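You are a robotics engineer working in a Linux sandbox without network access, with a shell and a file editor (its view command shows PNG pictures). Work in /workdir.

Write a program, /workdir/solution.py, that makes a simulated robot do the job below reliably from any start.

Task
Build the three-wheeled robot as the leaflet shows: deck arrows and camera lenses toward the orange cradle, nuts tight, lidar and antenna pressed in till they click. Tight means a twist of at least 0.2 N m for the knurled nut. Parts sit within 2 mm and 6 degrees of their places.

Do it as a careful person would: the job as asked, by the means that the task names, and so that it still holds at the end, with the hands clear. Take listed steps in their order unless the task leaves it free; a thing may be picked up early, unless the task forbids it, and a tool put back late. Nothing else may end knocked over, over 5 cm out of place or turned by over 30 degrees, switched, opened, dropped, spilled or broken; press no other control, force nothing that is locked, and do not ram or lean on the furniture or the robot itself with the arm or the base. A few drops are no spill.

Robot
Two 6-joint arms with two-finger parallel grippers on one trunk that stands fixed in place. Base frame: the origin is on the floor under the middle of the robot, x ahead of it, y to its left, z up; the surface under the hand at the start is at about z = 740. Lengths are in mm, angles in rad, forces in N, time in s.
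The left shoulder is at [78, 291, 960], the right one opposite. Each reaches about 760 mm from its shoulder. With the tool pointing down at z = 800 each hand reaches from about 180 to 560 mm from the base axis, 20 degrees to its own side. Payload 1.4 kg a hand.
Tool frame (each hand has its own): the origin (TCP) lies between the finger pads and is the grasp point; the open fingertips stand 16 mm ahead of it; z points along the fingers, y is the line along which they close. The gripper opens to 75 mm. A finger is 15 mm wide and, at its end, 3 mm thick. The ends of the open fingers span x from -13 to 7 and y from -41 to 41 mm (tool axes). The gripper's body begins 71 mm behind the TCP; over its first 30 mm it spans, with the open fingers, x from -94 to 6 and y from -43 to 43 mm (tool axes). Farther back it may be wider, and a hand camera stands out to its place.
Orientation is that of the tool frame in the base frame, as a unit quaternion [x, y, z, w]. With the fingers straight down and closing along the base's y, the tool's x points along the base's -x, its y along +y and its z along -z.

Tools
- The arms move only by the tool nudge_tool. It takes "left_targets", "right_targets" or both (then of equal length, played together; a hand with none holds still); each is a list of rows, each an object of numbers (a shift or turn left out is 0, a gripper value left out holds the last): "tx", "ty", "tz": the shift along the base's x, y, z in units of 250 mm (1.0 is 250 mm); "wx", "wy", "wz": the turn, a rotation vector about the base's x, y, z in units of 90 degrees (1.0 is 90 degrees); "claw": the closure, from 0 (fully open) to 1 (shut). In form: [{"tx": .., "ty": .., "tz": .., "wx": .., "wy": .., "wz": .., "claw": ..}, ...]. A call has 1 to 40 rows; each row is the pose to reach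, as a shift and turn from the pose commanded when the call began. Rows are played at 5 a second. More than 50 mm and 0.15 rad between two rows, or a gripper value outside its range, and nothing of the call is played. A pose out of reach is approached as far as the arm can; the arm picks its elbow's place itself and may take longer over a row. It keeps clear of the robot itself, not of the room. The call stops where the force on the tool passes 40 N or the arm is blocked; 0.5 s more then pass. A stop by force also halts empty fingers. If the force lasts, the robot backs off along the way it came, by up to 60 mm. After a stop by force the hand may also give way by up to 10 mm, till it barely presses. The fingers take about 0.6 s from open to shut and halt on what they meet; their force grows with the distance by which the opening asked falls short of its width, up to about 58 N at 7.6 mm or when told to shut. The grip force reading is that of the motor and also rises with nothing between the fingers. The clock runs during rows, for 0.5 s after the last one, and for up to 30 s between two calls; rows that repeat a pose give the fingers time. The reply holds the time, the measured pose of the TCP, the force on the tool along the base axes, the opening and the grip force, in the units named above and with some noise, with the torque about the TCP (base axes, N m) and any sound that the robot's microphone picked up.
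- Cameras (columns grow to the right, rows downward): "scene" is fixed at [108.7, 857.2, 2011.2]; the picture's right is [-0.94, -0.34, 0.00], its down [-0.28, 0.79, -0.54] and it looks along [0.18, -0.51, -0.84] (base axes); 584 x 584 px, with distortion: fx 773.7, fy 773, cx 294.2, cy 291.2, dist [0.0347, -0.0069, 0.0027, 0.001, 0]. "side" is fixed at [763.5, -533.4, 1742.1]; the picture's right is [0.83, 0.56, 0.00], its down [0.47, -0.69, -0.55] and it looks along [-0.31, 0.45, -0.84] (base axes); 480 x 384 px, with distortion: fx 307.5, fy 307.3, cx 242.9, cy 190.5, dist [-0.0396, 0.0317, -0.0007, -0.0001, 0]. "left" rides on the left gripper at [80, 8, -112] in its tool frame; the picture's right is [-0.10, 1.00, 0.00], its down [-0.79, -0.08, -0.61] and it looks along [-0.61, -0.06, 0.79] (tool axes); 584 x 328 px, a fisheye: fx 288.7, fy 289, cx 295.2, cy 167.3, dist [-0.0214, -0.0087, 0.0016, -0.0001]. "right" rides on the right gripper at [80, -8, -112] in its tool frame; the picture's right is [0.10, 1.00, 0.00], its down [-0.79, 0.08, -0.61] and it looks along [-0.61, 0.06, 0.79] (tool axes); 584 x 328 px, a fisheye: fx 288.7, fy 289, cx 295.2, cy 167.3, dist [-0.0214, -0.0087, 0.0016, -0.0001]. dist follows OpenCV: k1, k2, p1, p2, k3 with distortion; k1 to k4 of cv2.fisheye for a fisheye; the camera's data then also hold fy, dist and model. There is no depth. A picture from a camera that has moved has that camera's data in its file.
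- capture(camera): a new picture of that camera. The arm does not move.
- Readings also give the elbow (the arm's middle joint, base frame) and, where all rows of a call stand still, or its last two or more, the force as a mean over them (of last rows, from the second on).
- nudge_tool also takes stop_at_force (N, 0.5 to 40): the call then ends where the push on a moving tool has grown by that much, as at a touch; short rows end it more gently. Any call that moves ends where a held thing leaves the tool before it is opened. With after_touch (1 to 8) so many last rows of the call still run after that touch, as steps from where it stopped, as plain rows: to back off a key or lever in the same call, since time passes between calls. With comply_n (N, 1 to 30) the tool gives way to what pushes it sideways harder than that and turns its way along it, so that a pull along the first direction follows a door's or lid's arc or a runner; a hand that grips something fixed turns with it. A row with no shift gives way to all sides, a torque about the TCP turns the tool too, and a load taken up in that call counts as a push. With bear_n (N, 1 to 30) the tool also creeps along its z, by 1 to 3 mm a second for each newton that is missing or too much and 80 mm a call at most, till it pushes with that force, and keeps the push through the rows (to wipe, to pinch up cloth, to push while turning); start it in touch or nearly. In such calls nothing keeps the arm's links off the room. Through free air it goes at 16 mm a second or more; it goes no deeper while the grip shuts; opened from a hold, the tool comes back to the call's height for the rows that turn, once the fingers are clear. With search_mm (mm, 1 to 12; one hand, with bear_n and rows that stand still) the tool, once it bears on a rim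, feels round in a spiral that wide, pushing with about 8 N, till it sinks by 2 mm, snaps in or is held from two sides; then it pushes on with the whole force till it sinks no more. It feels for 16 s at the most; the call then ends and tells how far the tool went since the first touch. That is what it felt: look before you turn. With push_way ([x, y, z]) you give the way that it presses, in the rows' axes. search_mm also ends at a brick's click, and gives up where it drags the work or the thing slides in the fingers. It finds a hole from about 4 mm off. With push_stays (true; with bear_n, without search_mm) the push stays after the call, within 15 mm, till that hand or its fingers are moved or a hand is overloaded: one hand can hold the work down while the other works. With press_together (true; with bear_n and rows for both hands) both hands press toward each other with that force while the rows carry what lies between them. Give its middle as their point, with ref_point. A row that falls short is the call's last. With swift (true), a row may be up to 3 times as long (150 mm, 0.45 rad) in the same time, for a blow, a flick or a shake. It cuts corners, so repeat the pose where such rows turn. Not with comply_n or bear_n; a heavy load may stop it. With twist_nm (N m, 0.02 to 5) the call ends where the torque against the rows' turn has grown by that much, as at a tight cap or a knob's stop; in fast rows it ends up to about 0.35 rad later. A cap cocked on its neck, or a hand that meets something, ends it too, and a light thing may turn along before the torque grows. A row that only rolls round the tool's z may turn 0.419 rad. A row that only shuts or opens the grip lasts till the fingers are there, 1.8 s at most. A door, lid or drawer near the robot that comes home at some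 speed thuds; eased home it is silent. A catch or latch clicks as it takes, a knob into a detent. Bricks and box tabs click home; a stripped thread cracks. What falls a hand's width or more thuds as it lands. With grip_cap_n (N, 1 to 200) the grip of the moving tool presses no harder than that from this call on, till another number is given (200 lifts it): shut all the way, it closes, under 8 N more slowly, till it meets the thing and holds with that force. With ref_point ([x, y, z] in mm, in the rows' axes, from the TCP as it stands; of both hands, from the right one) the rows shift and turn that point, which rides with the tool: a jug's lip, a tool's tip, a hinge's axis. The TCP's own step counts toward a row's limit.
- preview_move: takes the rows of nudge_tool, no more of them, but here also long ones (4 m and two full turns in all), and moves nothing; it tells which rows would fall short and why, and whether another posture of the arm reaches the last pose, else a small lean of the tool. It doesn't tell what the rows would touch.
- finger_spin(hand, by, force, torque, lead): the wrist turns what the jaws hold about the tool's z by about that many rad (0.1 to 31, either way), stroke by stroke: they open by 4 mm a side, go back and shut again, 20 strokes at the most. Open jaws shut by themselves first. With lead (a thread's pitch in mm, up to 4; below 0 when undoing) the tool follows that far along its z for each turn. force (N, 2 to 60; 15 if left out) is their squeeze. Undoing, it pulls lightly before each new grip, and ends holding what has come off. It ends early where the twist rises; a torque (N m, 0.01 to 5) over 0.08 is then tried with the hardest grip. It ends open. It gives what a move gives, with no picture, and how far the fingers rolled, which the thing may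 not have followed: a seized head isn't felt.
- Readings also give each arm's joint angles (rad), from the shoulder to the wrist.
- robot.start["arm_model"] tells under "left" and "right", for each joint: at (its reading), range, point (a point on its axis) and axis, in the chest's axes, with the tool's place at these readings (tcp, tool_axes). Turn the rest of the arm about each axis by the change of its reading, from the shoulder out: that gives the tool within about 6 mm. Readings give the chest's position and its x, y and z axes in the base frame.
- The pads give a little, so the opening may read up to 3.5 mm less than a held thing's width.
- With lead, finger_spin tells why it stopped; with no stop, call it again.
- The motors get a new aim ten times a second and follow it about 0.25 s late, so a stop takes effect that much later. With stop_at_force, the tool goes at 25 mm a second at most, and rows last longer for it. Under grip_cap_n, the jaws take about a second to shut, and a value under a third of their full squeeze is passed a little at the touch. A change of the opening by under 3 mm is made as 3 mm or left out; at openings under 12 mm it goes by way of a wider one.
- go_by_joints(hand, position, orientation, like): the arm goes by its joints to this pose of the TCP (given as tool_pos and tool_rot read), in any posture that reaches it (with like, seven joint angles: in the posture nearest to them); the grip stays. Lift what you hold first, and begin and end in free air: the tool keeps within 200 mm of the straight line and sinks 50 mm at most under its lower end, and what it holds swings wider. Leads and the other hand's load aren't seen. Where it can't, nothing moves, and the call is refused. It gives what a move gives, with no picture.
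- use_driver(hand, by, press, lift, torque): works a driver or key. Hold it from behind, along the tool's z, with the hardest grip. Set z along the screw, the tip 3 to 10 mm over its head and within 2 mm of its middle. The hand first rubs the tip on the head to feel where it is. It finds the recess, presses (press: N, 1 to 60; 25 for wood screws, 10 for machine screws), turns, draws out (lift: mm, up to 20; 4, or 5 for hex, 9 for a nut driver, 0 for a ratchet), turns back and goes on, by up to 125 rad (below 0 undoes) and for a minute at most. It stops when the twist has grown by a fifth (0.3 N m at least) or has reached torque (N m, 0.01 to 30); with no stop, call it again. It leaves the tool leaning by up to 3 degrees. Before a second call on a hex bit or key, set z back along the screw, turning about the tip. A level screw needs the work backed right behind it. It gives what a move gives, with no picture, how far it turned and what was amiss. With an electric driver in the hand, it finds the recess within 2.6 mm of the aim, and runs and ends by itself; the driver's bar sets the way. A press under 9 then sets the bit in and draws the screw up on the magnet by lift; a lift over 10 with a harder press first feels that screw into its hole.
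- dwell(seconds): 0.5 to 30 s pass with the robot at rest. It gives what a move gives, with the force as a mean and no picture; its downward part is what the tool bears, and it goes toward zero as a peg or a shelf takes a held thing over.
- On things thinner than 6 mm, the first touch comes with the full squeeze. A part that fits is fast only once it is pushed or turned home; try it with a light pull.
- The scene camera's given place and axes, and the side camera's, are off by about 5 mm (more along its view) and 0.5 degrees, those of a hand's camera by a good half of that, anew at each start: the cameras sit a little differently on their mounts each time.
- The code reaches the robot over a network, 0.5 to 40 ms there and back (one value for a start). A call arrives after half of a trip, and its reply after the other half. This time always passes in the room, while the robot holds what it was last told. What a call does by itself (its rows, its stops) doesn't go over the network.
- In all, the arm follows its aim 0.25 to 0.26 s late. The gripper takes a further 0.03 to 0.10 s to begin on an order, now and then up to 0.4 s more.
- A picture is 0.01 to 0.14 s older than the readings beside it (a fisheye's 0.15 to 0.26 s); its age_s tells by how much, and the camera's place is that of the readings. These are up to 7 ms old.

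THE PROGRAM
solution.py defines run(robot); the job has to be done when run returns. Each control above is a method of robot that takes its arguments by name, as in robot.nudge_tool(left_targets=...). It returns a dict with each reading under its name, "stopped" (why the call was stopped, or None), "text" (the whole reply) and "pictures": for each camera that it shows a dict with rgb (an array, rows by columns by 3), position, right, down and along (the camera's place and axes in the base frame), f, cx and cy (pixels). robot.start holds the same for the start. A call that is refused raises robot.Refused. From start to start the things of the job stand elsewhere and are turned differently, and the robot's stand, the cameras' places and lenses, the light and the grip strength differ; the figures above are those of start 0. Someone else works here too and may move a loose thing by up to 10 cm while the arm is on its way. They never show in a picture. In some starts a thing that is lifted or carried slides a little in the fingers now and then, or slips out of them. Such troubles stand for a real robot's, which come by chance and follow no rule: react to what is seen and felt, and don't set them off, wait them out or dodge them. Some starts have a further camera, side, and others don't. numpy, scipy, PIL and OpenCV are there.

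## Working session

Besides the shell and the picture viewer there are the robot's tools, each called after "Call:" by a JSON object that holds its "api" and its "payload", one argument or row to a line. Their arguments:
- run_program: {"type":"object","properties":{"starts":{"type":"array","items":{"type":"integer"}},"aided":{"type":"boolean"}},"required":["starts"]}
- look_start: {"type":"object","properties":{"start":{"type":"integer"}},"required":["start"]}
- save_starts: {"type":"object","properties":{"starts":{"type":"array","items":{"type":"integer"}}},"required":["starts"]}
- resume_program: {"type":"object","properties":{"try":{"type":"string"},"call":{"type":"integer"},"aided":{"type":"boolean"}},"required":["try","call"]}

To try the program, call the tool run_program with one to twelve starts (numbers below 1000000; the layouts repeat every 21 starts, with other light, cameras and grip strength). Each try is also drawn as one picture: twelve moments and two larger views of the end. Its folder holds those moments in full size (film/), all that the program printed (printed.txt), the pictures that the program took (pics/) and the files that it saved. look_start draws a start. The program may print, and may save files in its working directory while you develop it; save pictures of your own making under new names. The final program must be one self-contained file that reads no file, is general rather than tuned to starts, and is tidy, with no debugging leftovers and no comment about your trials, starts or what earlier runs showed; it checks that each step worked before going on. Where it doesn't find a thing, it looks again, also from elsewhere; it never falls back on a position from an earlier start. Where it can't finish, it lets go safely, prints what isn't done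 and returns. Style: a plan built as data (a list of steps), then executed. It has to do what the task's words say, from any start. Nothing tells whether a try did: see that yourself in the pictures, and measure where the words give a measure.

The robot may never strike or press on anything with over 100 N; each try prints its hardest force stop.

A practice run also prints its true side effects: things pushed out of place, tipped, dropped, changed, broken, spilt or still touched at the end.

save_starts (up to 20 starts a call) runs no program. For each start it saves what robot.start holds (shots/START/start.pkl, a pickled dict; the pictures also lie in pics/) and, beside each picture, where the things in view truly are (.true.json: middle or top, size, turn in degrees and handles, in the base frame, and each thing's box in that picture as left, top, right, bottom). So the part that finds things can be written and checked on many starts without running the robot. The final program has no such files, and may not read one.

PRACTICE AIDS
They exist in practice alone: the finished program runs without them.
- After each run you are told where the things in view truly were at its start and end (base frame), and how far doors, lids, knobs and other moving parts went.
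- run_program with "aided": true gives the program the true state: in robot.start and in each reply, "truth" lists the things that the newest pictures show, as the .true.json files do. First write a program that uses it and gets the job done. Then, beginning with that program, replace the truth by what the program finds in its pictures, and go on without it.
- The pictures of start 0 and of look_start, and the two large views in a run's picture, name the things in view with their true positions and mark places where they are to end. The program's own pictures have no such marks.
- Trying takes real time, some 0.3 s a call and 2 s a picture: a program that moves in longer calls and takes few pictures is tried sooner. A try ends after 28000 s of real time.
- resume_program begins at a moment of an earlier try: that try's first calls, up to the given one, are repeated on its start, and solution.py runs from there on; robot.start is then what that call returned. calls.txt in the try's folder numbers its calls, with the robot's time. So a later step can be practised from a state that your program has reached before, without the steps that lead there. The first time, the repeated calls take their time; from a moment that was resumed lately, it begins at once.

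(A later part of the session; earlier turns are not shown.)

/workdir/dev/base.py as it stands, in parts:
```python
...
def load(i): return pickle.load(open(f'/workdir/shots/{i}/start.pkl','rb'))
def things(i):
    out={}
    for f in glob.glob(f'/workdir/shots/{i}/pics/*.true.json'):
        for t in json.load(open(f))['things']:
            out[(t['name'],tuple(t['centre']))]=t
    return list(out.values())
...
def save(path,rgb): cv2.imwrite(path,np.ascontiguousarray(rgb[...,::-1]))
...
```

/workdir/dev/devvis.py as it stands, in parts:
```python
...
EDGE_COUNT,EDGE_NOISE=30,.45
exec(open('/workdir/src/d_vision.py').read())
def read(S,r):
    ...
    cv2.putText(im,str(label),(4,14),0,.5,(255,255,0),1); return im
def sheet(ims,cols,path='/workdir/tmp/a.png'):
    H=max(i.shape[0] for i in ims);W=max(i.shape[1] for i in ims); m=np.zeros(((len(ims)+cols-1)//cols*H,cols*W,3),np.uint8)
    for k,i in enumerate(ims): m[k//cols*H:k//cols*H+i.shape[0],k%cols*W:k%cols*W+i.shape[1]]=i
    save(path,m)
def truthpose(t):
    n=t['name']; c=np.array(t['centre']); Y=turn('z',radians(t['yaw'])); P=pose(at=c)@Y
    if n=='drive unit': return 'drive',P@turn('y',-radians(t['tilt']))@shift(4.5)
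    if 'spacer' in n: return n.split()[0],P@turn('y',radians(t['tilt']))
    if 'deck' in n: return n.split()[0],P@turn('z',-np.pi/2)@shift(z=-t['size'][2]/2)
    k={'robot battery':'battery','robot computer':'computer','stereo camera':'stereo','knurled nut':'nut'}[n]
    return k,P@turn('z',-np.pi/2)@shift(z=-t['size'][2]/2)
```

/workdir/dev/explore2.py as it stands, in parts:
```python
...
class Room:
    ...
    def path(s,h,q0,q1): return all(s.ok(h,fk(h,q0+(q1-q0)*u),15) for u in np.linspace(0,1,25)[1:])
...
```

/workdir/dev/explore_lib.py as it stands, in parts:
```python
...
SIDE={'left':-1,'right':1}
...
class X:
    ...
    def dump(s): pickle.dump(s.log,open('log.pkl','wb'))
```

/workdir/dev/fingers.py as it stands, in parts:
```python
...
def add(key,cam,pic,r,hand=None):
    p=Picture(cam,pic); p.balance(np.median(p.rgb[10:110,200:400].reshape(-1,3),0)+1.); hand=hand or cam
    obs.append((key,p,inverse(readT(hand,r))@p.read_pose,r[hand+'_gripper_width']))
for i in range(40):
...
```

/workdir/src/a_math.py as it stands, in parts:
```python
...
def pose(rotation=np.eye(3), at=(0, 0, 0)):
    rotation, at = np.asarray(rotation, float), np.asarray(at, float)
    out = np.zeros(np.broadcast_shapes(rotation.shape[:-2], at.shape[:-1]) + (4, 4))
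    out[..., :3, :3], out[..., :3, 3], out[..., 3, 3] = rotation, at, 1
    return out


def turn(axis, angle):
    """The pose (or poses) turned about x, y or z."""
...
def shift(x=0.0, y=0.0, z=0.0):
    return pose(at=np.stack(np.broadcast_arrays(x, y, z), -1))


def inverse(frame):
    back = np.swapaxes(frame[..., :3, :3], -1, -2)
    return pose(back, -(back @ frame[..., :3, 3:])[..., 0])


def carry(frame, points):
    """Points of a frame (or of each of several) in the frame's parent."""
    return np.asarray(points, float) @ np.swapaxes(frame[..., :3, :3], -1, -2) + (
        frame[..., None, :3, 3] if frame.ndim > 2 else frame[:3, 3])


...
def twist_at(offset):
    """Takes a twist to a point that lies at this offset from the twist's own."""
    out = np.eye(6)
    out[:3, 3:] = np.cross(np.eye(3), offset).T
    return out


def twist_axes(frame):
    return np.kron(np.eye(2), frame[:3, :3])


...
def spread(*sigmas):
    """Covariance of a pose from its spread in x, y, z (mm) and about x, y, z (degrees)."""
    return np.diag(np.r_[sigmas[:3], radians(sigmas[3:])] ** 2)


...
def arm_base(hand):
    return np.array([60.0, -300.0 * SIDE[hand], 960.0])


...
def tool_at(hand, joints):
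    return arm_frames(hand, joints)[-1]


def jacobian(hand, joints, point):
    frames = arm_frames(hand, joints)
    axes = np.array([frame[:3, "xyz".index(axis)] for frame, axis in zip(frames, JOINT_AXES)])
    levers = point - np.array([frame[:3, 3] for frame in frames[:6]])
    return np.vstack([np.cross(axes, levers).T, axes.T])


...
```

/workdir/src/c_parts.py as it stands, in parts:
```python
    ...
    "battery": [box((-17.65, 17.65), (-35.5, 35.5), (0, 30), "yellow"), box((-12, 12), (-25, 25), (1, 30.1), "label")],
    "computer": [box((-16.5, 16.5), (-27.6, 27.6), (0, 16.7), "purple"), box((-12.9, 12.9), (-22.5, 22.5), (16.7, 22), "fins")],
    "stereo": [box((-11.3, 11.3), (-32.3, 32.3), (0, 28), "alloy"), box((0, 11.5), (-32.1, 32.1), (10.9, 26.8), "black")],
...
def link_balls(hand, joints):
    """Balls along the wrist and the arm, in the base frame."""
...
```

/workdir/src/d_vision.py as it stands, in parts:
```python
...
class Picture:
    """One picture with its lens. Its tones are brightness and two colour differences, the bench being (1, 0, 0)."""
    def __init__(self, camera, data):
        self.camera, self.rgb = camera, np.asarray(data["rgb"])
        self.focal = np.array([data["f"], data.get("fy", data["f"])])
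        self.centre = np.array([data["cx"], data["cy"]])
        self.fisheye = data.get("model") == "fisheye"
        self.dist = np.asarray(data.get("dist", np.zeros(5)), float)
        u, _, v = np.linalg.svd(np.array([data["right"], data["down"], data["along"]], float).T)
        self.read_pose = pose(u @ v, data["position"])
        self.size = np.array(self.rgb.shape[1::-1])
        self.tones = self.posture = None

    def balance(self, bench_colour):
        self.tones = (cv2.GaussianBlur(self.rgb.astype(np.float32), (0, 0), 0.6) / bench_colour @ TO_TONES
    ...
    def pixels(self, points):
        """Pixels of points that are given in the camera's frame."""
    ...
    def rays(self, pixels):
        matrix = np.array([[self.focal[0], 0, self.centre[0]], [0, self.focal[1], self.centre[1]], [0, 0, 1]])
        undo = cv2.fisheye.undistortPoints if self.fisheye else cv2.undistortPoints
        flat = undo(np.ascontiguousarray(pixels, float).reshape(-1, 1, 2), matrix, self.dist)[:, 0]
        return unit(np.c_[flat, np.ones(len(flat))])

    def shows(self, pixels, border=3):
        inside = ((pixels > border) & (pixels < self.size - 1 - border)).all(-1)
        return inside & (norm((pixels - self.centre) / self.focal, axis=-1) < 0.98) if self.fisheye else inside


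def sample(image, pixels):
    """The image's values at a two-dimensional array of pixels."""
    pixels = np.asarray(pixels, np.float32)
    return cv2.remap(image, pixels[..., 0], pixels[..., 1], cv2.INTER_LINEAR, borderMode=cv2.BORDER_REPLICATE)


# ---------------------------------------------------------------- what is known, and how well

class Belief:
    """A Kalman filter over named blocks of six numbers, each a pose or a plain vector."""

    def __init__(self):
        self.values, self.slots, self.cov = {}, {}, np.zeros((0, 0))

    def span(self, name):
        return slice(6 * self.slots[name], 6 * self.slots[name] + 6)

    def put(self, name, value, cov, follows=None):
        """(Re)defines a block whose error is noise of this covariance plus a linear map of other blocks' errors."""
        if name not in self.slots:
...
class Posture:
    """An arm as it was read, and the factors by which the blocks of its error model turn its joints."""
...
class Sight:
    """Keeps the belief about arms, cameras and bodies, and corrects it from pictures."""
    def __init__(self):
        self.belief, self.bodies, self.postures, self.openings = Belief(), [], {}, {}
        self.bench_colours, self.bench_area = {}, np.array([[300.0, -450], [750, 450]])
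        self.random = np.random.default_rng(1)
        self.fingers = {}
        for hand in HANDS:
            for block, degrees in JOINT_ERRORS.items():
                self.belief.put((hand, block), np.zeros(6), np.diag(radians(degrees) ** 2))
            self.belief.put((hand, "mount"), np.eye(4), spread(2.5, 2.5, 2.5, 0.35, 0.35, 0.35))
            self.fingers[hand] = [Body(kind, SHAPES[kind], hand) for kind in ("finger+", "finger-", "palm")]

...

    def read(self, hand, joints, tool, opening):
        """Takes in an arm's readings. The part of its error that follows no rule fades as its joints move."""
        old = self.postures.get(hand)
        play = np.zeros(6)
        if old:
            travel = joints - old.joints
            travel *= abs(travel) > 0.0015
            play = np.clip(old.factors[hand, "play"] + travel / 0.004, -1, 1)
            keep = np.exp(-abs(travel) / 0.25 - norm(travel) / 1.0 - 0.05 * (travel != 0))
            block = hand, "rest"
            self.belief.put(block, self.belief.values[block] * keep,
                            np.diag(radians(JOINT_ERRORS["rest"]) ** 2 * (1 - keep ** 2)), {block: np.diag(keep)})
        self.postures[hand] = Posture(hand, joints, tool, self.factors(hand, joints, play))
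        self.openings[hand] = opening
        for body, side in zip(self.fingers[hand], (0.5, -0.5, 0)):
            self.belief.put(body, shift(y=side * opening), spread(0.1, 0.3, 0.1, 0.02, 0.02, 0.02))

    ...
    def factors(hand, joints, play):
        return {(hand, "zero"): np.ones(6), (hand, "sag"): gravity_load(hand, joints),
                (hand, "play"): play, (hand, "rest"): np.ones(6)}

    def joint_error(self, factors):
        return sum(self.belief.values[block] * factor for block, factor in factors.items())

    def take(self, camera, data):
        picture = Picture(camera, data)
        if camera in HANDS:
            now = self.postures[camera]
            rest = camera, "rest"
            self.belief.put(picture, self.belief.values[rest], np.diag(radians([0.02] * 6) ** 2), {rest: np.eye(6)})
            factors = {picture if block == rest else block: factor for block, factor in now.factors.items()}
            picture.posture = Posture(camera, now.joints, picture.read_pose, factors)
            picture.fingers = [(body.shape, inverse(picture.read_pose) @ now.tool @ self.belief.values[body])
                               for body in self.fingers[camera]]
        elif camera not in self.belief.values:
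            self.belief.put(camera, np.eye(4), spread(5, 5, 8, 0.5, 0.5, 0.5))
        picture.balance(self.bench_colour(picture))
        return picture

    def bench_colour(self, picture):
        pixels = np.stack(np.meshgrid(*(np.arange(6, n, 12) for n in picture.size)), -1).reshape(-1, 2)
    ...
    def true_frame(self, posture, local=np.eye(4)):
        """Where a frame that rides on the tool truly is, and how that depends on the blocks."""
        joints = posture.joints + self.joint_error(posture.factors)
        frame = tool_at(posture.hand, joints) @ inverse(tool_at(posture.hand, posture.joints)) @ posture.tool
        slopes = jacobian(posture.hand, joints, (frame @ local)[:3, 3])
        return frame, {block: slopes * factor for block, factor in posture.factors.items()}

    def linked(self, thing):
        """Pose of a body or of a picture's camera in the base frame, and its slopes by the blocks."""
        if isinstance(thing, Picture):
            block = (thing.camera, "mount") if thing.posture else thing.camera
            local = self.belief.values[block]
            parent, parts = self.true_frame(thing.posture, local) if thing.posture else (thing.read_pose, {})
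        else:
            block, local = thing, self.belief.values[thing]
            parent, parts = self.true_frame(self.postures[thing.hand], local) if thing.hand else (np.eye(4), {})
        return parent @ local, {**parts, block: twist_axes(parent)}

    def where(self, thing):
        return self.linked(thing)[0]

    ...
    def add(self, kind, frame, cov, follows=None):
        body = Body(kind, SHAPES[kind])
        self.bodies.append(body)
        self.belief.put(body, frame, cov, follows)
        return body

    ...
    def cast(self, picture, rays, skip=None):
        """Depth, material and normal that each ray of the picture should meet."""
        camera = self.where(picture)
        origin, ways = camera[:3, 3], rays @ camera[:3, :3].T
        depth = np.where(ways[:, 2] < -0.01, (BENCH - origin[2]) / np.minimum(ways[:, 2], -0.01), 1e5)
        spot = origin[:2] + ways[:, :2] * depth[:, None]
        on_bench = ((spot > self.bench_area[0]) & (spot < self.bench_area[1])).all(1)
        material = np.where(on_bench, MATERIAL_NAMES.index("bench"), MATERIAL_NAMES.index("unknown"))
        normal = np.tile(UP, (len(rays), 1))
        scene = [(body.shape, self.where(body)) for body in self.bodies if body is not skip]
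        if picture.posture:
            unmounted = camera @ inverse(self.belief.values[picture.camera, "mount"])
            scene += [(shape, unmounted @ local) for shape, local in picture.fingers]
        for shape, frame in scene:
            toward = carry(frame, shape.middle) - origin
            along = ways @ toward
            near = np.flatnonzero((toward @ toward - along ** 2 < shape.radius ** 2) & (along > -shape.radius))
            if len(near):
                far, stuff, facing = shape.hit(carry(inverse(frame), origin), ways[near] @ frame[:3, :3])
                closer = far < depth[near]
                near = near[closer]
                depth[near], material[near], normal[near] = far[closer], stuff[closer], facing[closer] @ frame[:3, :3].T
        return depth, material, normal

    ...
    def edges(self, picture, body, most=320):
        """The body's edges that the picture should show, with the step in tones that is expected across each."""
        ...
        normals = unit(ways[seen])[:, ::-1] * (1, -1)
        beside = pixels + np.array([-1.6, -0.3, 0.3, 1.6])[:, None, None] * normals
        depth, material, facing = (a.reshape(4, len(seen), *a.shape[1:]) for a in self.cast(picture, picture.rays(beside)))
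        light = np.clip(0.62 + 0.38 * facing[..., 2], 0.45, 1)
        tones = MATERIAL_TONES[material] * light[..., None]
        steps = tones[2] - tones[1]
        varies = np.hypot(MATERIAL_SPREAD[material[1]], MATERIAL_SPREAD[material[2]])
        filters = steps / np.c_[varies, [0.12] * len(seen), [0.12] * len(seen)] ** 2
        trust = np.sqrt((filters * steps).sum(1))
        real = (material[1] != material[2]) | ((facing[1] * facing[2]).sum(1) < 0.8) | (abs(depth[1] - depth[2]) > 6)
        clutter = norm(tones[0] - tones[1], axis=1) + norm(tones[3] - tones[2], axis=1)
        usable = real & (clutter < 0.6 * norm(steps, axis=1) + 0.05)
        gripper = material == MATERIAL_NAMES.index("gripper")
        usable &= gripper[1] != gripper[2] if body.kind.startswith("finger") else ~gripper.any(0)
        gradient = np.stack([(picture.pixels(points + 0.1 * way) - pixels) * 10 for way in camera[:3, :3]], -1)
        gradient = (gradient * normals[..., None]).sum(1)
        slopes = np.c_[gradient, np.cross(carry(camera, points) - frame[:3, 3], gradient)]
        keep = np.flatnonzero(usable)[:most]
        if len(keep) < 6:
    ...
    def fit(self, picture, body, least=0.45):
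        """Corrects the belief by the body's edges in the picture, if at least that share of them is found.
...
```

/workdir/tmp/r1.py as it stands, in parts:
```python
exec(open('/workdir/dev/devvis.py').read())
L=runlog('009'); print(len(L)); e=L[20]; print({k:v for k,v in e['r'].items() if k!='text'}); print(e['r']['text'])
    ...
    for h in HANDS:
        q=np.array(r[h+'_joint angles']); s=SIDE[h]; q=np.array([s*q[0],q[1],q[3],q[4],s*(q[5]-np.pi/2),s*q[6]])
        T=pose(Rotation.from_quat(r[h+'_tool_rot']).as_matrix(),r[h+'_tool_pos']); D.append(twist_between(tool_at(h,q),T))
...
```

```bash
cd /workdir && python - <<'E'
s=open('src/d_vision.py').read()
s=s.replace('''# ---------------------------------------------------------------- what is known, and how well
''','''# ---------------------------------------------------------------- what is known, and how well

# How far the joints truly are from their readings, as mean and spread in degrees: a fixed zero, sag for
# each N m of load, play against the last motion, and a rest that follows no rule.
JOINT_ERRORS = {
    "zero": ((0, 0, 0, 0, 0, 0), (0.6, 0.6, 0.7, 2.6, 2.2, 2.6)),
    "sag": ((0, 0.03, 0, 0.7, 1.0, 0), (0, 0.04, 0.08, 0.3, 0.6, 0)),
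    "play": ((-0.15, -0.04, -0.03, -0.25, -0.1, -0.25), (0.07, 0.07, 0.07, 0.2, 0.1, 0.15)),
    "rest": ((0, 0, 0, 0, 0, 0), (0.08, 0.08, 0.1, 0.25, 0.15, 0.15)),
}
EDGE_COUNT, EDGE_NOISE = 30, 0.45

''')
s=s.replace('''            for block, degrees in JOINT_ERRORS.items():
                self.belief.put((hand, block), np.zeros(6), np.diag(radians(degrees) ** 2))
            self.belief.put((hand, "mount"), np.eye(4), spread(2.5, 2.5, 2.5, 0.35, 0.35, 0.35))
''','''            for block, (mean, sigma) in JOINT_ERRORS.items():
                self.belief.put((hand, block), radians(mean), np.diag(radians(sigma) ** 2))
            self.belief.put((hand, "base"), pose(at=arm_base(hand)) @ turn("y", radians(-0.85)), spread(8, 8, 3, 0.4, 0.5, 0.1))
            self.belief.put((hand, "mount"), np.eye(4), spread(1.8, 1.8, 3.5, 0.25, 0.25, 0.25))
''')
s=s.replace('''np.diag(radians(JOINT_ERRORS["rest"]) ** 2 * (1 - keep ** 2))''','''np.diag(radians(JOINT_ERRORS["rest"][1]) ** 2 * (1 - keep ** 2))''')
s=s.replace('''    def read(self, hand, joints, tool, opening):''','''    def read(self, hand, joints, opening):''')
s=s.replace('''Posture(hand, joints, tool, self.factors(hand, joints, play))''','''Posture(hand, joints, tool_at(hand, joints), self.factors(hand, joints, play))''')
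s=s.replace('''            picture.fingers = [(body.shape, inverse(picture.read_pose) @ now.tool @ self.belief.values[body])
                               for body in self.fingers[camera]]
        elif camera not in self.belief.values:
            self.belief.put(camera, np.eye(4), spread(5, 5, 8, 0.5, 0.5, 0.5))
''','''            picture.fingers = [(body.shape, inverse(picture.read_pose) @ now.tool @ self.belief.values[body])
                               for body in self.fingers[camera]]
        elif camera not in self.belief.values:
            self.belief.put(camera, np.eye(4), spread(5, 5, 8, 0.5, 0.5, 0.5))
        others = [hand for hand in HANDS if hand != camera]
        picture.hands = [(body.shape, self.where(body)) for hand in others for body in self.fingers[hand]]
        picture.links = np.vstack([link_balls(hand, self.joints(hand)) for hand in others])
''')
s=s.replace('''        self.tones = self.posture = None
''','''        self.tones = self.posture = None
        self.fingers, self.hands, self.links = [], [], np.zeros((0, 4))
''')
s=s.replace('''        frame = tool_at(posture.hand, joints) @ inverse(tool_at(posture.hand, posture.joints)) @ posture.tool
        slopes = jacobian(posture.hand, joints, (frame @ local)[:3, 3])
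        return frame, {block: slopes * factor for block, factor in posture.factors.items()}
''','''        frame = tool_at(posture.hand, joints) @ inverse(tool_at(posture.hand, posture.joints)) @ posture.tool
        stand, base = self.stand(posture.hand), (posture.hand, "base")
        slopes = twist_axes(stand) @ jacobian(posture.hand, joints, (frame @ local)[:3, 3])
        parts = {block: slopes * factor for block, factor in posture.factors.items()}
        return stand @ frame, {**parts, base: twist_at((stand @ frame @ local - self.belief.values[base])[:3, 3])}

    def stand(self, hand):
        """Takes poses from where the arm should stand to where it does."""
        return self.belief.values[hand, "base"] @ pose(at=-arm_base(hand))

    def joints(self, hand):
        """The arm's true joint angles."""
        return self.postures[hand].joints + self.joint_error(self.postures[hand].factors)
''')
s=s.replace('''        scene = [(body.shape, self.where(body)) for body in self.bodies if body is not skip]
        if picture.posture:
            unmounted = camera @ inverse(self.belief.values[picture.camera, "mount"])
            scene += [(shape, unmounted @ local) for shape, local in picture.fingers]
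''','''        toward = picture.links[:, :3] - origin
        along = ways @ toward.T
        covered = (((toward ** 2).sum(1) - along ** 2 < (picture.links[:, 3] + 12) ** 2) & (along > 0)).any(1)
        depth[covered], material[covered] = 1, MATERIAL_NAMES.index("unknown")
        scene = [(body.shape, self.where(body)) for body in self.bodies if body is not skip] + picture.hands
        if picture.posture:
            unmounted = camera @ inverse(self.belief.values[picture.camera, "mount"])
            scene += [(shape, unmounted @ local) for shape, local in picture.fingers]
''')
s=s.replace('''        trust = np.sqrt((filters * steps).sum(1))
''','''        trust = np.sqrt((filters * steps).sum(1))
        trust[(material == MATERIAL_NAMES.index("rubber")).any(0)] *= 0.3
''')
open('src/d_vision.py','w').write(s)
E
cat > dev/dv.py <<'E'
import sys,pickle,glob,json,time,os
sys.path.insert(0,'/workdir/dev')
for f in sorted(glob.glob('/workdir/src/*.py')): exec(compile(open(f).read(),f,'exec'))
from base import runlog,pics,load,things,save
np.set_printoptions(precision=2,suppress=True,linewidth=200)
def rd(S,r):
    for h in HANDS:
        q=np.array(r[h+'_joint angles']); s=SIDE[h]; q=np.array([s*q[0],q[1],q[3],q[4],s*(q[5]-np.pi/2),s*q[6]])
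        S.read(h,q,r[h+'_gripper_width'])
def draw(S,pic,bodies,sc=2,label=''):
    im=cv2.resize((255*(pic.rgb/255.)**.75).astype(np.uint8),None,fx=sc,fy=sc,interpolation=cv2.INTER_CUBIC)
    for b in bodies:
        e=S.edges(pic,b,1500)
        if e is None: continue
        for p,t in zip(e.pixels,e.trust):
            x,y=np.round((p+.5)*sc-.5).astype(int); im[y:y+1+(sc>2),x:x+1+(sc>2)]=(0,255,0) if t>.9 else (255,0,255)
    cv2.putText(im,str(label),(4,14),0,.5,(255,255,0),1); return im
def sheet(ims,cols,path='/workdir/tmp/a.png'):
    H=max(i.shape[0] for i in ims);W=max(i.shape[1] for i in ims); m=np.zeros(((len(ims)+cols-1)//cols*H,cols*W,3),np.uint8)
    for k,i in enumerate(ims): m[k//cols*H:k//cols*H+i.shape[0],k%cols*W:k%cols*W+i.shape[1]]=i
    save(path,m)
def truthpose(t):
    n=t['name']; c=np.array(t['centre']); Y=turn('z',radians(t['yaw'])); P=pose(at=c)@Y
    if n=='drive unit': return 'drive',P@turn('y',-radians(min(t['tilt'],11.5)))@shift(6)
    if 'spacer' in n: return n.split()[0],P@turn('x',radians(t['tilt']))
    if 'deck' in n: return n.split()[0],P@turn('z',-np.pi/2)@shift(z=-t['size'][2]/2)
    k={'robot battery':'battery','robot computer':'computer','stereo camera':'stereo','knurled nut':'nut'}[n]
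    return k,P@turn('z',-np.pi/2)@shift(z=-t['size'][2]/2)
CENTRES={0:(425,-20),4:(475,-70),6:(475,30)}
def centre(lay):
    if lay%21 in CENTRES: return CENTRES[lay%21]
    c=[t['centre'] for t in things(lay%21) if t['name']=='upper deck'][0]; return c[0]-45,c[1]+235
E
cat > tmp/col.py <<'E'
exec(open('/workdir/dev/dv.py').read())
# colour statistics by material from start pictures with true bodies
acc={}; ims=[]
for st in range(0,40):
    s=load(st); S=Sight(); rd(S,s); C=centre(st)
    ch=S.add('chassis',shift(*C,BENCH)@STATION,spread(.5,.5,.01,.01,.01,.1)); S.bench_area=np.array([[C[0]-220,C[1]-630],[C[0]+480,C[1]+560]])
    for k in('racks','leaflet'): S.add(k,shift(*C,BENCH),spread(1,1,1,.1,.1,.1))
    for t in things(st):
        k,T=truthpose(t); S.add(k,T,spread(.4,.4,.3,.3,.3,.5) if t['tilt']==0 else spread(1,1,1,8,8,8))
    for cam in('scene','side','left','right'):
        p=S.take(cam,s['pictures'][cam]); out=[]
        for b in sorted(S.bodies,key=lambda b:-b.shape.radius):
            if b.kind in('racks','leaflet'): continue
            r=S.fit(p,b)
            if r is not None: out.append(r)
        good=np.mean(np.array(out)>.45) if out else 0
        print(st,cam,len(out),round(good,2),S.bench_colours.get(cam),end=' | ')
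        if st in(0,22): ims.append(draw(S,p,S.bodies,1.5))
        if good<.6: continue
        W,H=p.size; px=np.stack(np.meshgrid(np.arange(W),np.arange(H)),-1).reshape(-1,2).astype(float)
        m=S.cast(p,p.rays(px))[1].reshape(H,W); ok=p.shows(px).reshape(H,W)
        for i,n in enumerate(MATERIAL_NAMES):
            mask=cv2.erode(((m==i)&ok).astype(np.uint8),np.ones((2,2),np.uint8))>0
            v=p.tones[mask]
            if len(v): acc.setdefault(n,[]).append((st,cam,v[np.random.permutation(len(v))[:(3000 if n=='bench' else 400)]]))
    print()
pickle.dump(acc,open('/workdir/tmp/col.pkl','wb')); sheet(ims[:4],2)
E
time python tmp/col.py | cut -c1-200
```

```text
0 scene 14 1.0 [130. 133. 134.] | 0 side 17 1.0 [106. 109. 111.] | 0 left 15 1.0 [140.  146.5 153. ] | 0 right 14 1.0 [128. 130. 132.] | 
1 scene 14 1.0 [120. 128. 129.] | 1 side 16 1.0 [111.  114.5 113. ] | 1 left 15 1.0 [125.5 130.5 130.5] | 1 right 16 1.0 [108. 119. 120.] | 
2 scene 17 1.0 [124. 128. 129.] | 2 side 11 1.0 [105. 112. 116.] | 2 left 12 1.0 [122. 132. 136.] | 2 right 12 1.0 [101. 103. 103.] | 
3 scene 17 1.0 [135.5 140.  138. ] | 3 side 12 1.0 [122. 128. 127.] | 3 left 15 1.0 [129.5 135.  140. ] | 3 right 15 1.0 [113. 117. 118.] | 
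4 scene 16 1.0 [119. 127. 133.] | 4 side 16 1.0 [134. 139. 143.] | 4 left 14 1.0 [106. 117. 126.] | 4 right 14 1.0 [106. 113. 117.] | 
5 scene 17 1.0 [134. 136. 137.] | 5 side 15 1.0 [133. 137. 141.] | 5 left 14 1.0 [115.5 126.  127. ] | 5 right 14 1.0 [121. 123. 123.] | 
6 scene 16 0.94 [178. 153. 133.] | 6 side 12 1.0 [149.  148.5 139. ] | 6 left 16 1.0 [166. 169. 162.] | 6 right 14 1.0 [160. 161. 151.] | 
7 scene 17 1.0 [111. 115. 116.] | 7 side 14 1.0 [121. 119. 119.] | 7 left 15 1.0 [ 96. 101. 103.] | 7 right 15 0.87 [115. 113. 111.] | 
8 scene 17 1.0 [149. 153. 151.] | 8 side 16 1.0 [143. 148. 148.] | 8 left 16 1.0 [143.  143.5 142. ] | 8 right 10 1.0 [110. 112. 111.] | 
9 scene 17 1.0 [124. 134. 142.] | 9 side 10 1.0 [131. 141. 147.] | 9 left 15 0.93 [105. 126. 141.] | 9 right 10 1.0 [121. 131. 137.] | 
10 scene 17 1.0 [122. 129. 135.] | 10 side 11 1.0 [117.5 130.  139. ] | 10 left 16 1.0 [124. 130. 136.] | 10 right 13 1.0 [120. 128. 133.] | 
11 scene 15 0.93 [127.  130.5 125. ] | 11 side 17 1.0 [136. 143. 141.] | 11 left 13 1.0 [122. 132. 134.] | 11 right 13 1.0 [139. 144. 140.] | 
12 scene 15 1.0 [123. 125. 133.] | 12 side 17 1.0 [108. 114. 126.] | 12 left 12 1.0 [106. 117. 133.] | 12 right 12 1.0 [115. 138. 161.] | 
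13 scene 16 1.0 [124. 130. 131.] | 13 side 17 1.0 [111. 114. 109.] | 13 left 14 1.0 [97. 96. 94.] | 13 right 9 1.0 [113. 113. 114.] | 
14 scene 16 1.0 [141. 144. 143.] | 14 side 17 1.0 [129. 136. 137.] | 14 left 16 0.94 [106. 118. 122.] | 14 right 13 0.92 [124. 125. 122.] | 
15 scene 17 1.0 [128. 134. 143.] | 15 side 16 1.0 [114. 121. 128.] | 15 left 16 1.0 [120. 127. 137.] | 15 right 13 0.92 [108. 117. 126.] | 
16 scene 17 1.0 [144. 146. 144.] | 16 side 14 1.0 [145. 151. 150.] | 16 left 12 1.0 [133. 136. 134.] | 16 right 10 1.0 [131. 138. 139.] | 
17 scene 17 1.0 [121. 126. 123.] | 17 side 15 0.93 [143. 153. 153.] | 17 left 15 1.0 [114. 123. 124.] | 17 right 9 1.0 [125. 128. 124.] | 
18 scene 13 1.0 [145.5 153.5 150.5] | 18 side 14 1.0 [144. 149. 146.] | 18 left 13 1.0 [133. 138. 136.] | 18 right 13 1.0 [132. 134. 131.] | 
19 scene 17 0.94 [126. 128. 131.] | 19 side 15 1.0 [124. 125. 123.] | 19 left 14 1.0 [108. 106. 103.] | 19 right 10 1.0 [107. 113. 117.] | 
20 scene 17 0.94 [151. 152. 149.] | 20 side 15 1.0 [154. 154. 157.] | 20 left 13 1.0 [149. 148. 146.] | 20 right 13 0.85 [145.  149.  150.5] | 
21 scene 14 0.93 [149. 152. 149.] | 21 side 17 1.0 [156. 155. 149.] | 21 left 16 0.94 [142. 148. 144.] | 21 right 14 1.0 [138.5 142.  131. ] | 
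22 scene 13 1.0 [119.  125.  127.5] | 22 side 17 1.0 [124.  128.5 125. ] | 22 left 15 1.0 [115.5 117.  117. ] | 22 right 14 1.0 [118. 108. 102.] | 
23 scene 15 1.0 [117. 132. 140.] | 23 side 15 1.0 [124. 137. 142.] | 23 left 12 1.0 [104. 117. 125.] | 23 right 12 1.0 [112. 124. 133.] | 
24 scene 17 1.0 [171. 168. 158.] | 24 side 14 0.93 [179.5 183.  175. ] | 24 left 16 1.0 [147. 147. 139.] | 24 right 14 0.93 [141. 143. 134.] | 
25 scene 13 1.0 [141. 144. 139.] | 25 side 17 1.0 [135. 144. 143.] | 25 left 15 1.0 [119. 127. 126.] | 25 right 16 1.0 [117. 124. 123.] | 
26 scene 16 1.0 [128. 132. 137.] | 26 side 17 1.0 [140. 145. 141.] | 26 left 15 1.0 [130. 133. 133.] | 26 right 13 1.0 [141. 152. 154.] | 
27 scene 17 1.0 [122. 120. 116.] | 27 side 12 1.0 [126.  133.  133.5] | 27 left 14 1.0 [114. 117. 113.] | 27 right 16 1.0 [118. 123. 122.] | 
28 scene 14 1.0 [158. 157. 153.] | 28 side 17 1.0 [154. 153. 150.] | 28 left 10 1.0 [104. 102. 100.] | 28 right 17 1.0 [161. 160. 159.] | 
29 scene 17 1.0 [140. 146. 147.] | 29 side 12 1.0 [154. 161. 165.] | 29 left 17 1.0 [127. 132. 133.] | 29 right 9 1.0 [127. 138. 143.] | 
30 scene 16 1.0 [116. 123. 127.] | 30 side 16 1.0 [120. 125. 130.] | 30 left 15 1.0 [128. 131. 133.] | 30 right 16 1.0 [117. 121. 123.] | 
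31 scene 13 1.0 [156. 162. 161.] | 31 side 17 1.0 [191. 197. 190.] | 31 left 14 1.0 [169. 173. 168.] | 31 right 14 1.0 [147. 155. 155.] | 
32 scene 15 0.93 [117. 123. 126.] | 32 side 17 1.0 [123. 127. 131.] | 32 left 13 1.0 [114. 117. 121.] | 32 right 13 1.0 [120.  115.  114.5] | 
33 scene 17 1.0 [113. 121. 129.] | 33 side 16 0.81 [114. 119. 125.] | 33 left 17 0.94 [100. 107. 110.] | 33 right 11 1.0 [107. 111. 112.] | 
34 scene 17 1.0 [159. 158. 160.] | 34 side 14 1.0 [144. 148. 149.] | 34 left 14 1.0 [136. 137. 140.] | 34 right 10 1.0 [155. 159. 162.] | 
35 scene 17 1.0 [112. 122. 131.] | 35 side 15 0.93 [128. 133. 143.] | 35 left 15 1.0 [113. 117. 119.] | 35 right 13 0.92 [121. 123. 127.] | 
36 scene 17 0.94 [120. 139. 149.] | 36 side 17 1.0 [122. 129. 131.] | 36 left 16 1.0 [137.  138.  140.5] | 36 right 17 1.0 [111. 119. 123.] | 
37 scene 17 1.0 [139. 149. 158.] | 37 side 12 1.0 [139.  146.5 156. ] | 37 left 14 1.0 [146. 154. 164.] | 37 right 10 1.0 [113. 122. 131.] | 
38 scene 17 1.0 [141. 147. 146.] | 38 side 12 1.0 [143. 148. 147.] | 38 left 14 1.0 [140. 150. 152.] | 38 right 9 1.0 [145.  148.  144.5] | 
39 scene 16 1.0 [121. 124. 128.] | 39 side 15 0.93 [124.5 129.  136. ] | 39 left 13 1.0 [109. 116. 122.] | 39 right 13 1.0 [112. 114. 115.] | 
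real	2m0.121s
user	2m42.732s
sys	0m13.358s
```

View /workdir/tmp/a.png

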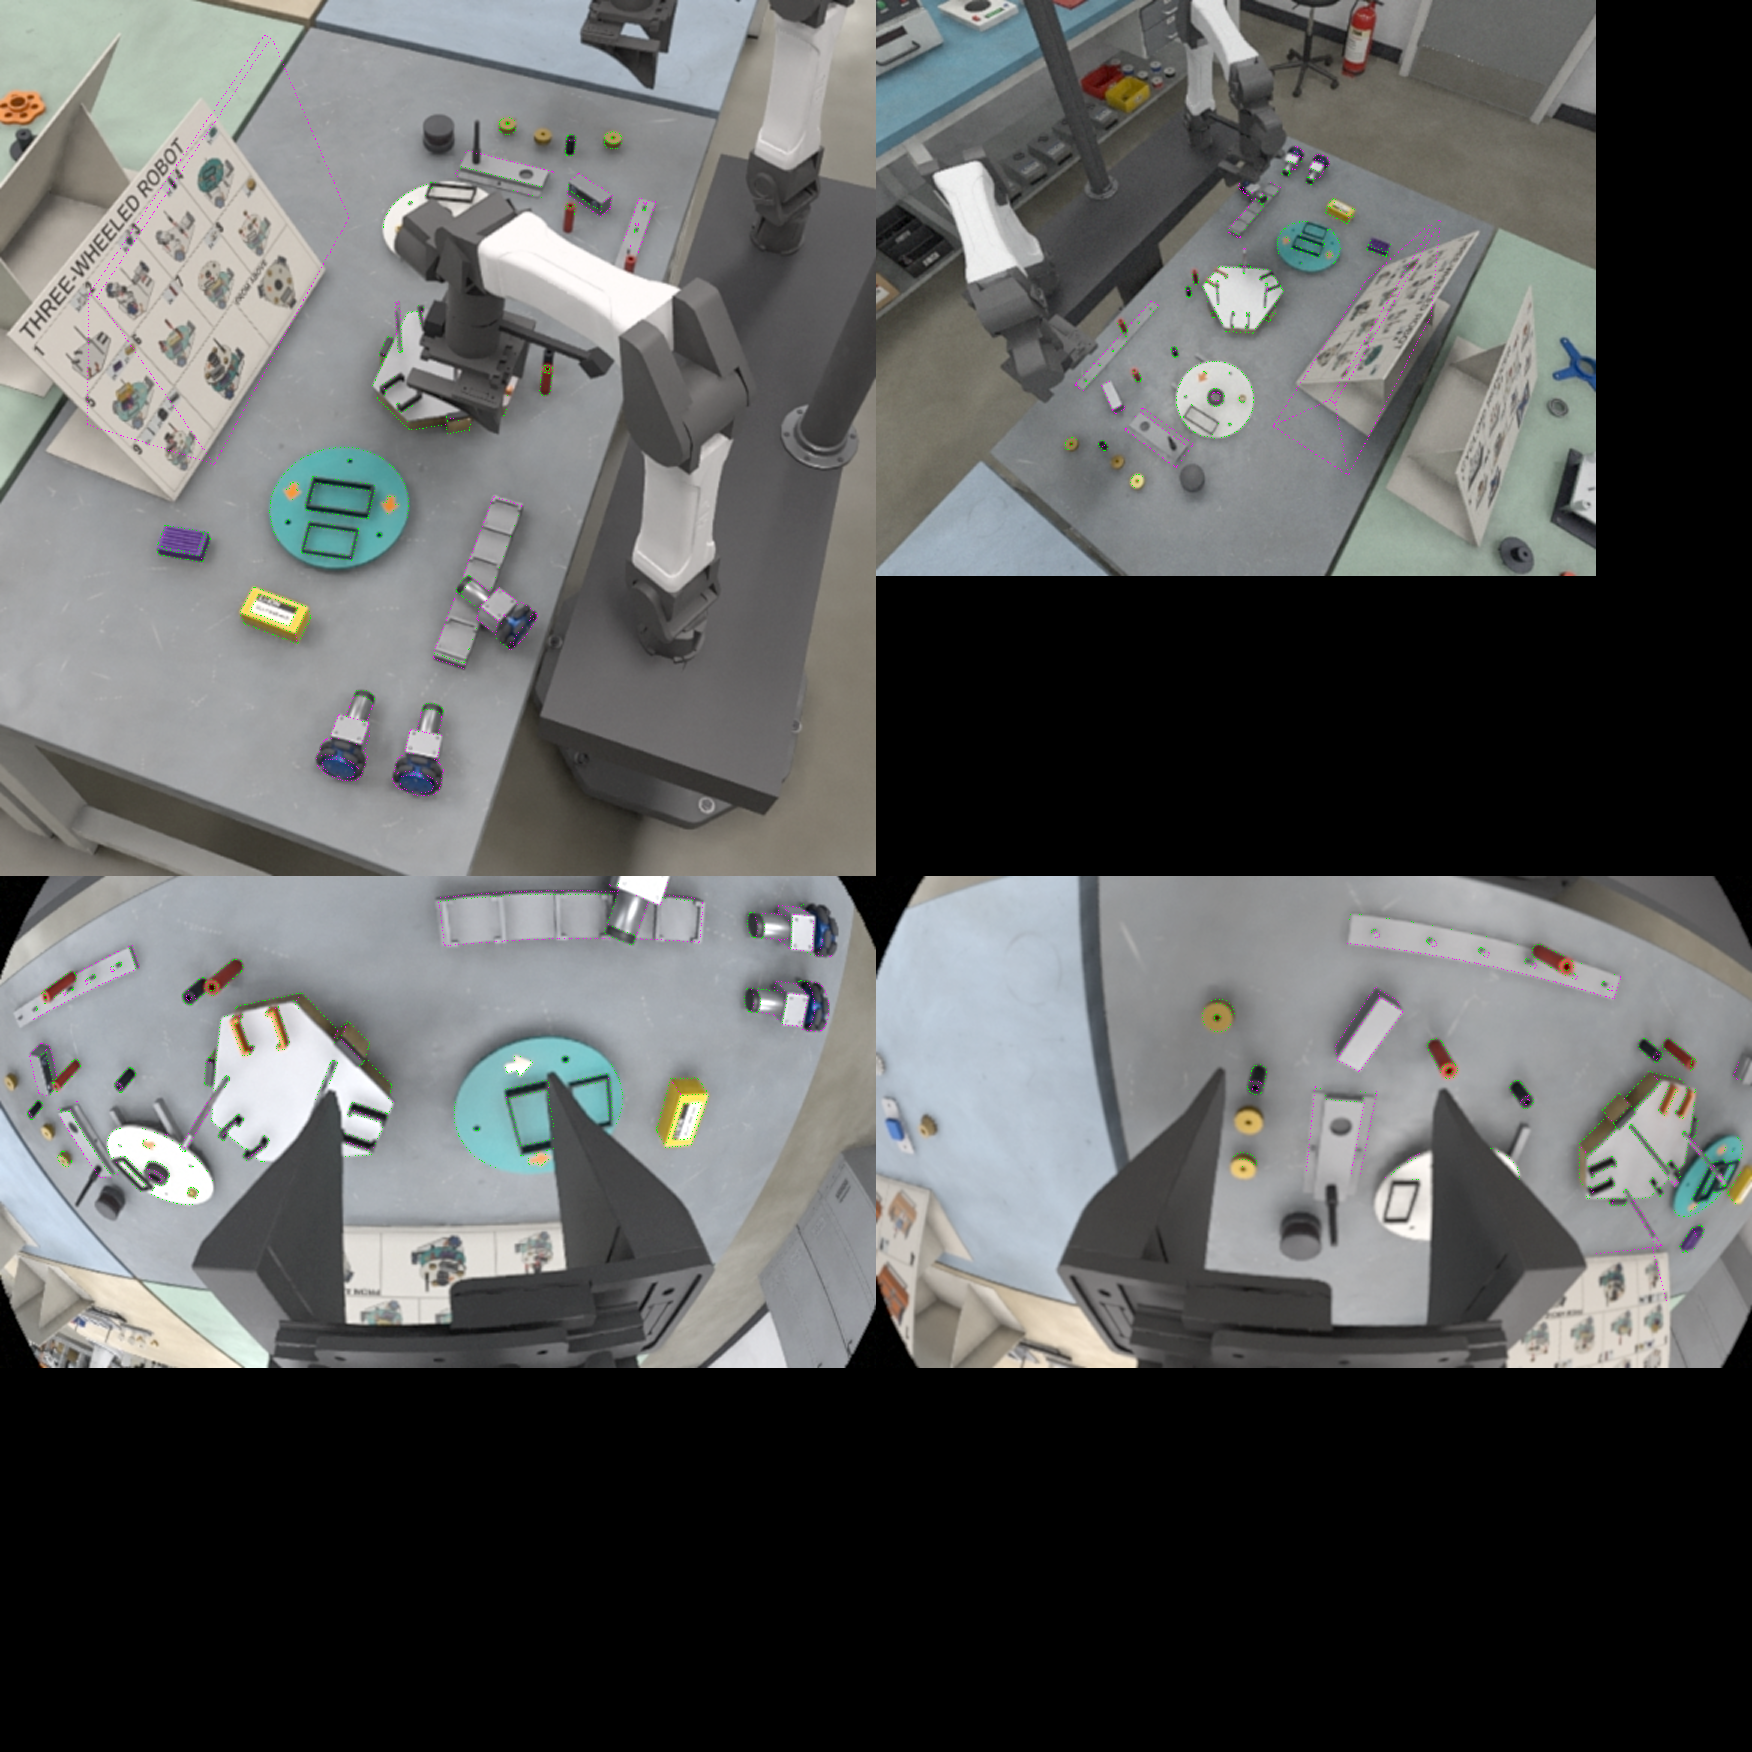

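```bash
cd /workdir && cat > tmp/col2.py <<'E'
import pickle,numpy as np
np.set_printoptions(precision=2,suppress=True,linewidth=200)
acc=pickle.load(open('/workdir/tmp/col.pkl','rb'))
for n,L in acc.items():
    v=np.vstack([l[2] for l in L]); f=np.c_[np.log(v[:,0]+.02),v[:,1:]/(v[:,:1]+.15)]
    print(f'{n:8s}',len(v),'I',np.percentile(v[:,0],[3,16,50,84,97]),'a',np.percentile(f[:,1],[3,16,50,84,97]),'b',np.percentile(f[:,2],[3,16,50,84,97]),'med',np.median(v,0))
E
python tmp/col2.py
```

```text
unknown  64000 I [0.24 0.35 0.79 1.31 1.54] a [-0.05 -0.01  0.02  0.04  0.05] b [-0.06 -0.    0.02  0.08  0.1 ] med [0.79 0.01 0.02]
bench    480000 I [0.51 0.83 0.98 1.09 1.19] a [-0.01 -0.    0.    0.01  0.02] b [-0.01 -0.01  0.    0.01  0.04] med [0.98 0.   0.  ]
fixture  64000 I [0.46 0.77 1.09 1.25 1.33] a [-0.    0.01  0.01  0.01  0.02] b [-0.    0.    0.01  0.01  0.02] med [1.09 0.01 0.01]
black    58006 I [0.1  0.17 0.33 0.56 0.88] a [-0.32 -0.21 -0.    0.02  0.03] b [-0.16 -0.1  -0.01  0.03  0.05] med [ 0.33 -0.   -0.  ]
dark     16933 I [0.25 0.36 0.53 0.68 0.89] a [-0.    0.01  0.02  0.03  0.07] b [-0.01 -0.    0.01  0.04  0.12] med [0.53 0.01 0.01]
hole     5913 I [0.05 0.14 0.3  0.73 0.98] a [-0.38 -0.01  0.02  0.21  0.83] b [-0.18 -0.02  0.03  0.38  0.49] med [0.3  0.01 0.02]
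gripper  41194 I [0.22 0.29 0.34 0.43 1.09] a [-0.02 -0.    0.01  0.02  0.03] b [-0.02  0.    0.02  0.03  0.04] med [0.34 0.01 0.01]
steel    46804 I [0.45 0.63 0.87 1.29 1.65] a [-0.02  0.    0.01  0.02  0.03] b [-0.02 -0.    0.01  0.02  0.03] med [0.87 0.01 0.01]
alloy    56618 I [0.37 0.55 1.16 1.57 1.89] a [-0.02 -0.    0.01  0.02  0.03] b [-0.02 -0.01  0.    0.01  0.03] med [1.16 0.01 0.01]
plate    59287 I [0.88 1.21 1.46 1.77 1.97] a [0.   0.01 0.02 0.03 0.06] b [-0.01  0.01  0.01  0.03  0.06] med [1.46 0.03 0.02]
white    54237 I [1.02 1.48 1.71 1.86 1.99] a [-0.    0.01  0.02  0.03  0.04] b [-0.01  0.01  0.03  0.04  0.05] med [1.71 0.04 0.06]
wood     44913 I [0.26 0.34 0.47 0.62 0.75] a [0.05 0.08 0.1  0.12 0.14] b [0.09 0.15 0.2  0.25 0.27] med [0.47 0.06 0.12]
teal     56773 I [0.58 0.77 0.93 1.04 1.15] a [-0.38 -0.35 -0.3  -0.22 -0.14] b [-0.19 -0.17 -0.14 -0.1  -0.05] med [ 0.93 -0.32 -0.15]
orange   26127 I [0.34 0.49 0.85 1.18 1.56] a [0.04 0.17 0.31 0.42 0.48] b [0.07 0.18 0.32 0.44 0.52] med [0.85 0.27 0.29]
red      38917 I [0.22 0.27 0.35 0.61 0.85] a [0.16 0.32 0.51 0.62 0.68] b [0.09 0.18 0.3  0.37 0.41] med [0.35 0.24 0.14]
brass    30130 I [0.34 0.48 0.95 1.36 1.69] a [0.02 0.07 0.13 0.16 0.17] b [0.09 0.23 0.33 0.39 0.42] med [0.95 0.13 0.34]
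yellow   31031 I [0.48 0.6  0.79 1.31 1.43] a [0.03 0.09 0.15 0.17 0.19] b [0.23 0.34 0.49 0.58 0.62] med [0.79 0.14 0.47]
purple   13201 I [0.25 0.3  0.4  0.62 0.88] a [0.04 0.09 0.15 0.17 0.19] b [-0.33 -0.3  -0.27 -0.18 -0.09] med [ 0.4   0.07 -0.14]
blue     15155 I [0.19 0.26 0.34 0.42 0.55] a [-0.25 -0.22 -0.17 -0.1  -0.05] b [-0.49 -0.46 -0.38 -0.24 -0.14] med [ 0.34 -0.08 -0.17]
rubber   44532 I [0.14 0.22 0.34 0.48 0.72] a [-0.17 -0.1  -0.02  0.    0.02] b [-0.38 -0.24 -0.06 -0.01  0.01] med [ 0.34 -0.01 -0.03]
fins     15199 I [0.37 0.43 0.55 0.75 1.04] a [0.06 0.15 0.17 0.19 0.2 ] b [-0.35 -0.32 -0.3  -0.26 -0.11] med [ 0.55  0.12 -0.2 ]
label    14251 I [0.49 1.   1.55 1.8  1.93] a [-0.    0.02  0.03  0.05  0.09] b [-0.    0.02  0.05  0.14  0.28] med [1.55 0.05 0.08]
```

```bash
cd /workdir && cat > tmp/med.py <<'E'
exec(open('/workdir/dev/dv.py').read())
out={}
for st in range(0,40):
    s=load(st); S=Sight(); rd(S,s); C=centre(st)
    ch=S.add('chassis',shift(*C,BENCH)@STATION,spread(.5,.5,.01,.01,.01,.1)); S.bench_area=np.array([[C[0]-220,C[1]-630],[C[0]+480,C[1]+560]])
    for t in things(st):
        k,T=truthpose(t); S.add(k,T,spread(.4,.4,.3,.3,.3,.5) if t['tilt']==0 else spread(1,1,1,8,8,8))
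    for cam in('scene','side'):
        p=S.take(cam,s['pictures'][cam])
        for b in sorted(S.bodies,key=lambda b:-b.shape.radius): S.fit(p,b)
        out[st,cam]=S.where(p)
pickle.dump(out,open('/workdir/tmp/fixedcams.pkl','wb'))
E
cat > tmp/med2.py <<'E'
exec(open('/workdir/dev/dv.py').read())
cams=pickle.load(open('/workdir/tmp/fixedcams.pkl','rb'))
def med(cam,z,x0,x1,y0,y1,sc,starts=range(40),pc=50):
    X,Y=np.meshgrid(np.arange(x1,x0,-1/sc),np.arange(y1,y0,-1/sc),indexing='ij'); L=[]
    for st in starts:
        p=Picture(cam,load(st)['pictures'][cam]); C=centre(st); P=np.stack([X+C[0],Y+C[1],0*X+BENCH+z],-1)
        px=p.pixels(carry(inverse(cams[st,cam]),P)); im=sample(p.rgb,px).astype(np.float32); im*=128/np.median(im.reshape(-1,3),0); im[~p.shows(px)]=np.nan; L.append(im.astype(np.float16))
    im=np.nan_to_num(np.nanmedian(np.array(L),0)).clip(0,255).astype(np.uint8)
    for x in range(-300,700,50):
        for y in range(-700,701,50): cv2.circle(im,(int((y1-y)*sc),int((x1-x)*sc)),1,(255,0,0) if x%100 or y%100 else (255,255,0),-1)
    return im
if __name__=='__main__': sheet([med('scene',0,-280,560,-720,680,.75),med('side',0,-280,560,-720,680,.75)],1)
E
python tmp/med.py && python tmp/med2.py 2>/dev/null; echo done
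```

```text
done
```

View /workdir/tmp/a.png

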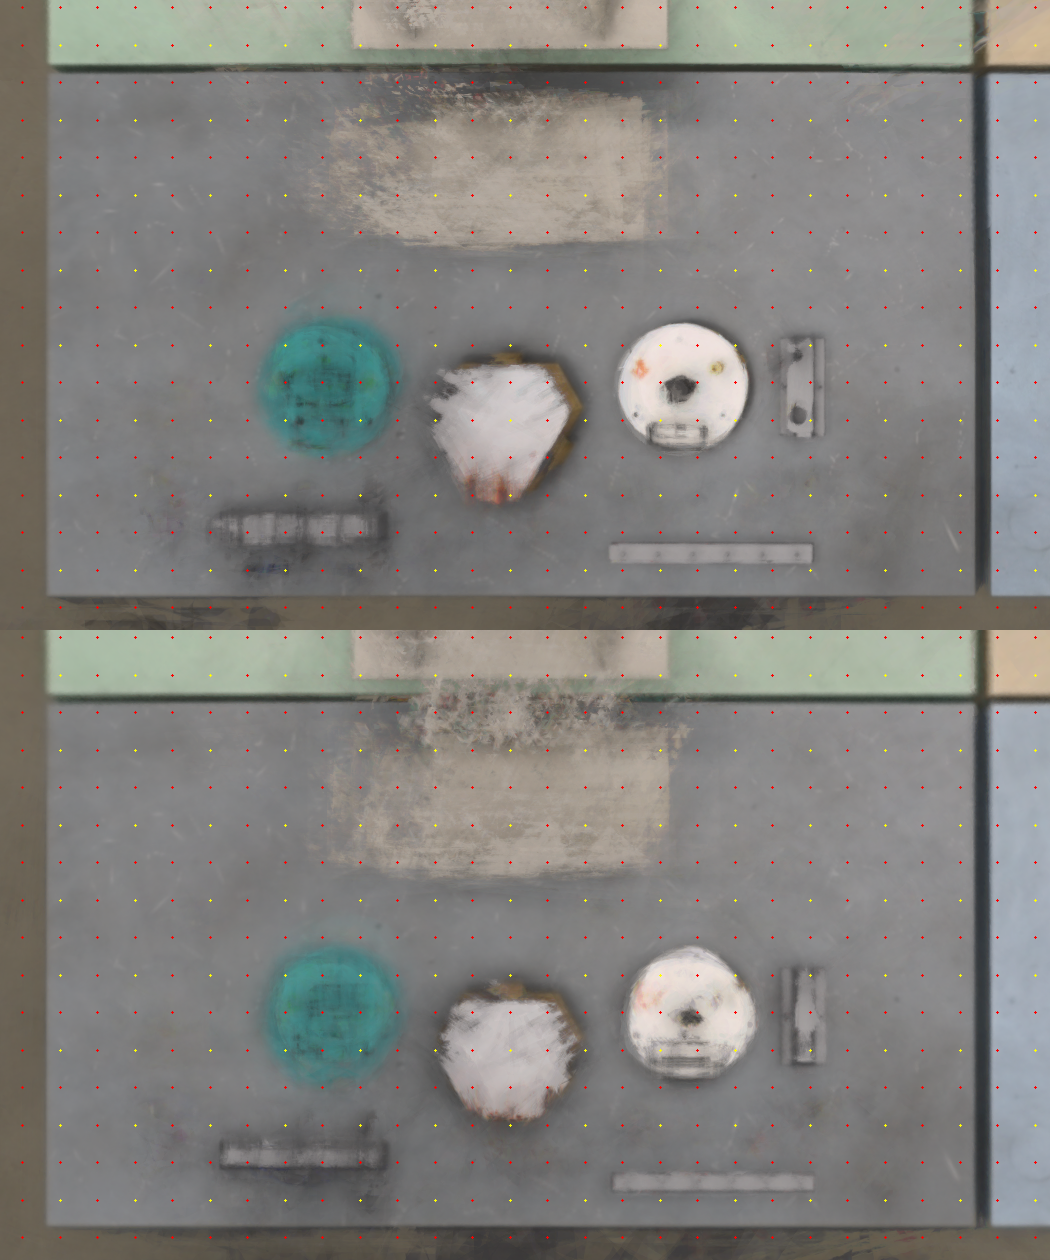

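```bash
cd /workdir && cat > tmp/lf.py <<'E'
exec(open('/workdir/tmp/med2.py').read().split("if __na"+"me__")[0])
ims=[]
for st in range(21):
    im=med('scene',0,50,520,-450,450,.36,[st]); cv2.putText(im,str(st),(4,14),0,.5,(255,255,0),1); ims.append(im)
sheet(ims,4)
E
python tmp/lf.py 2>/dev/null; echo ok
```

```text
ok
```

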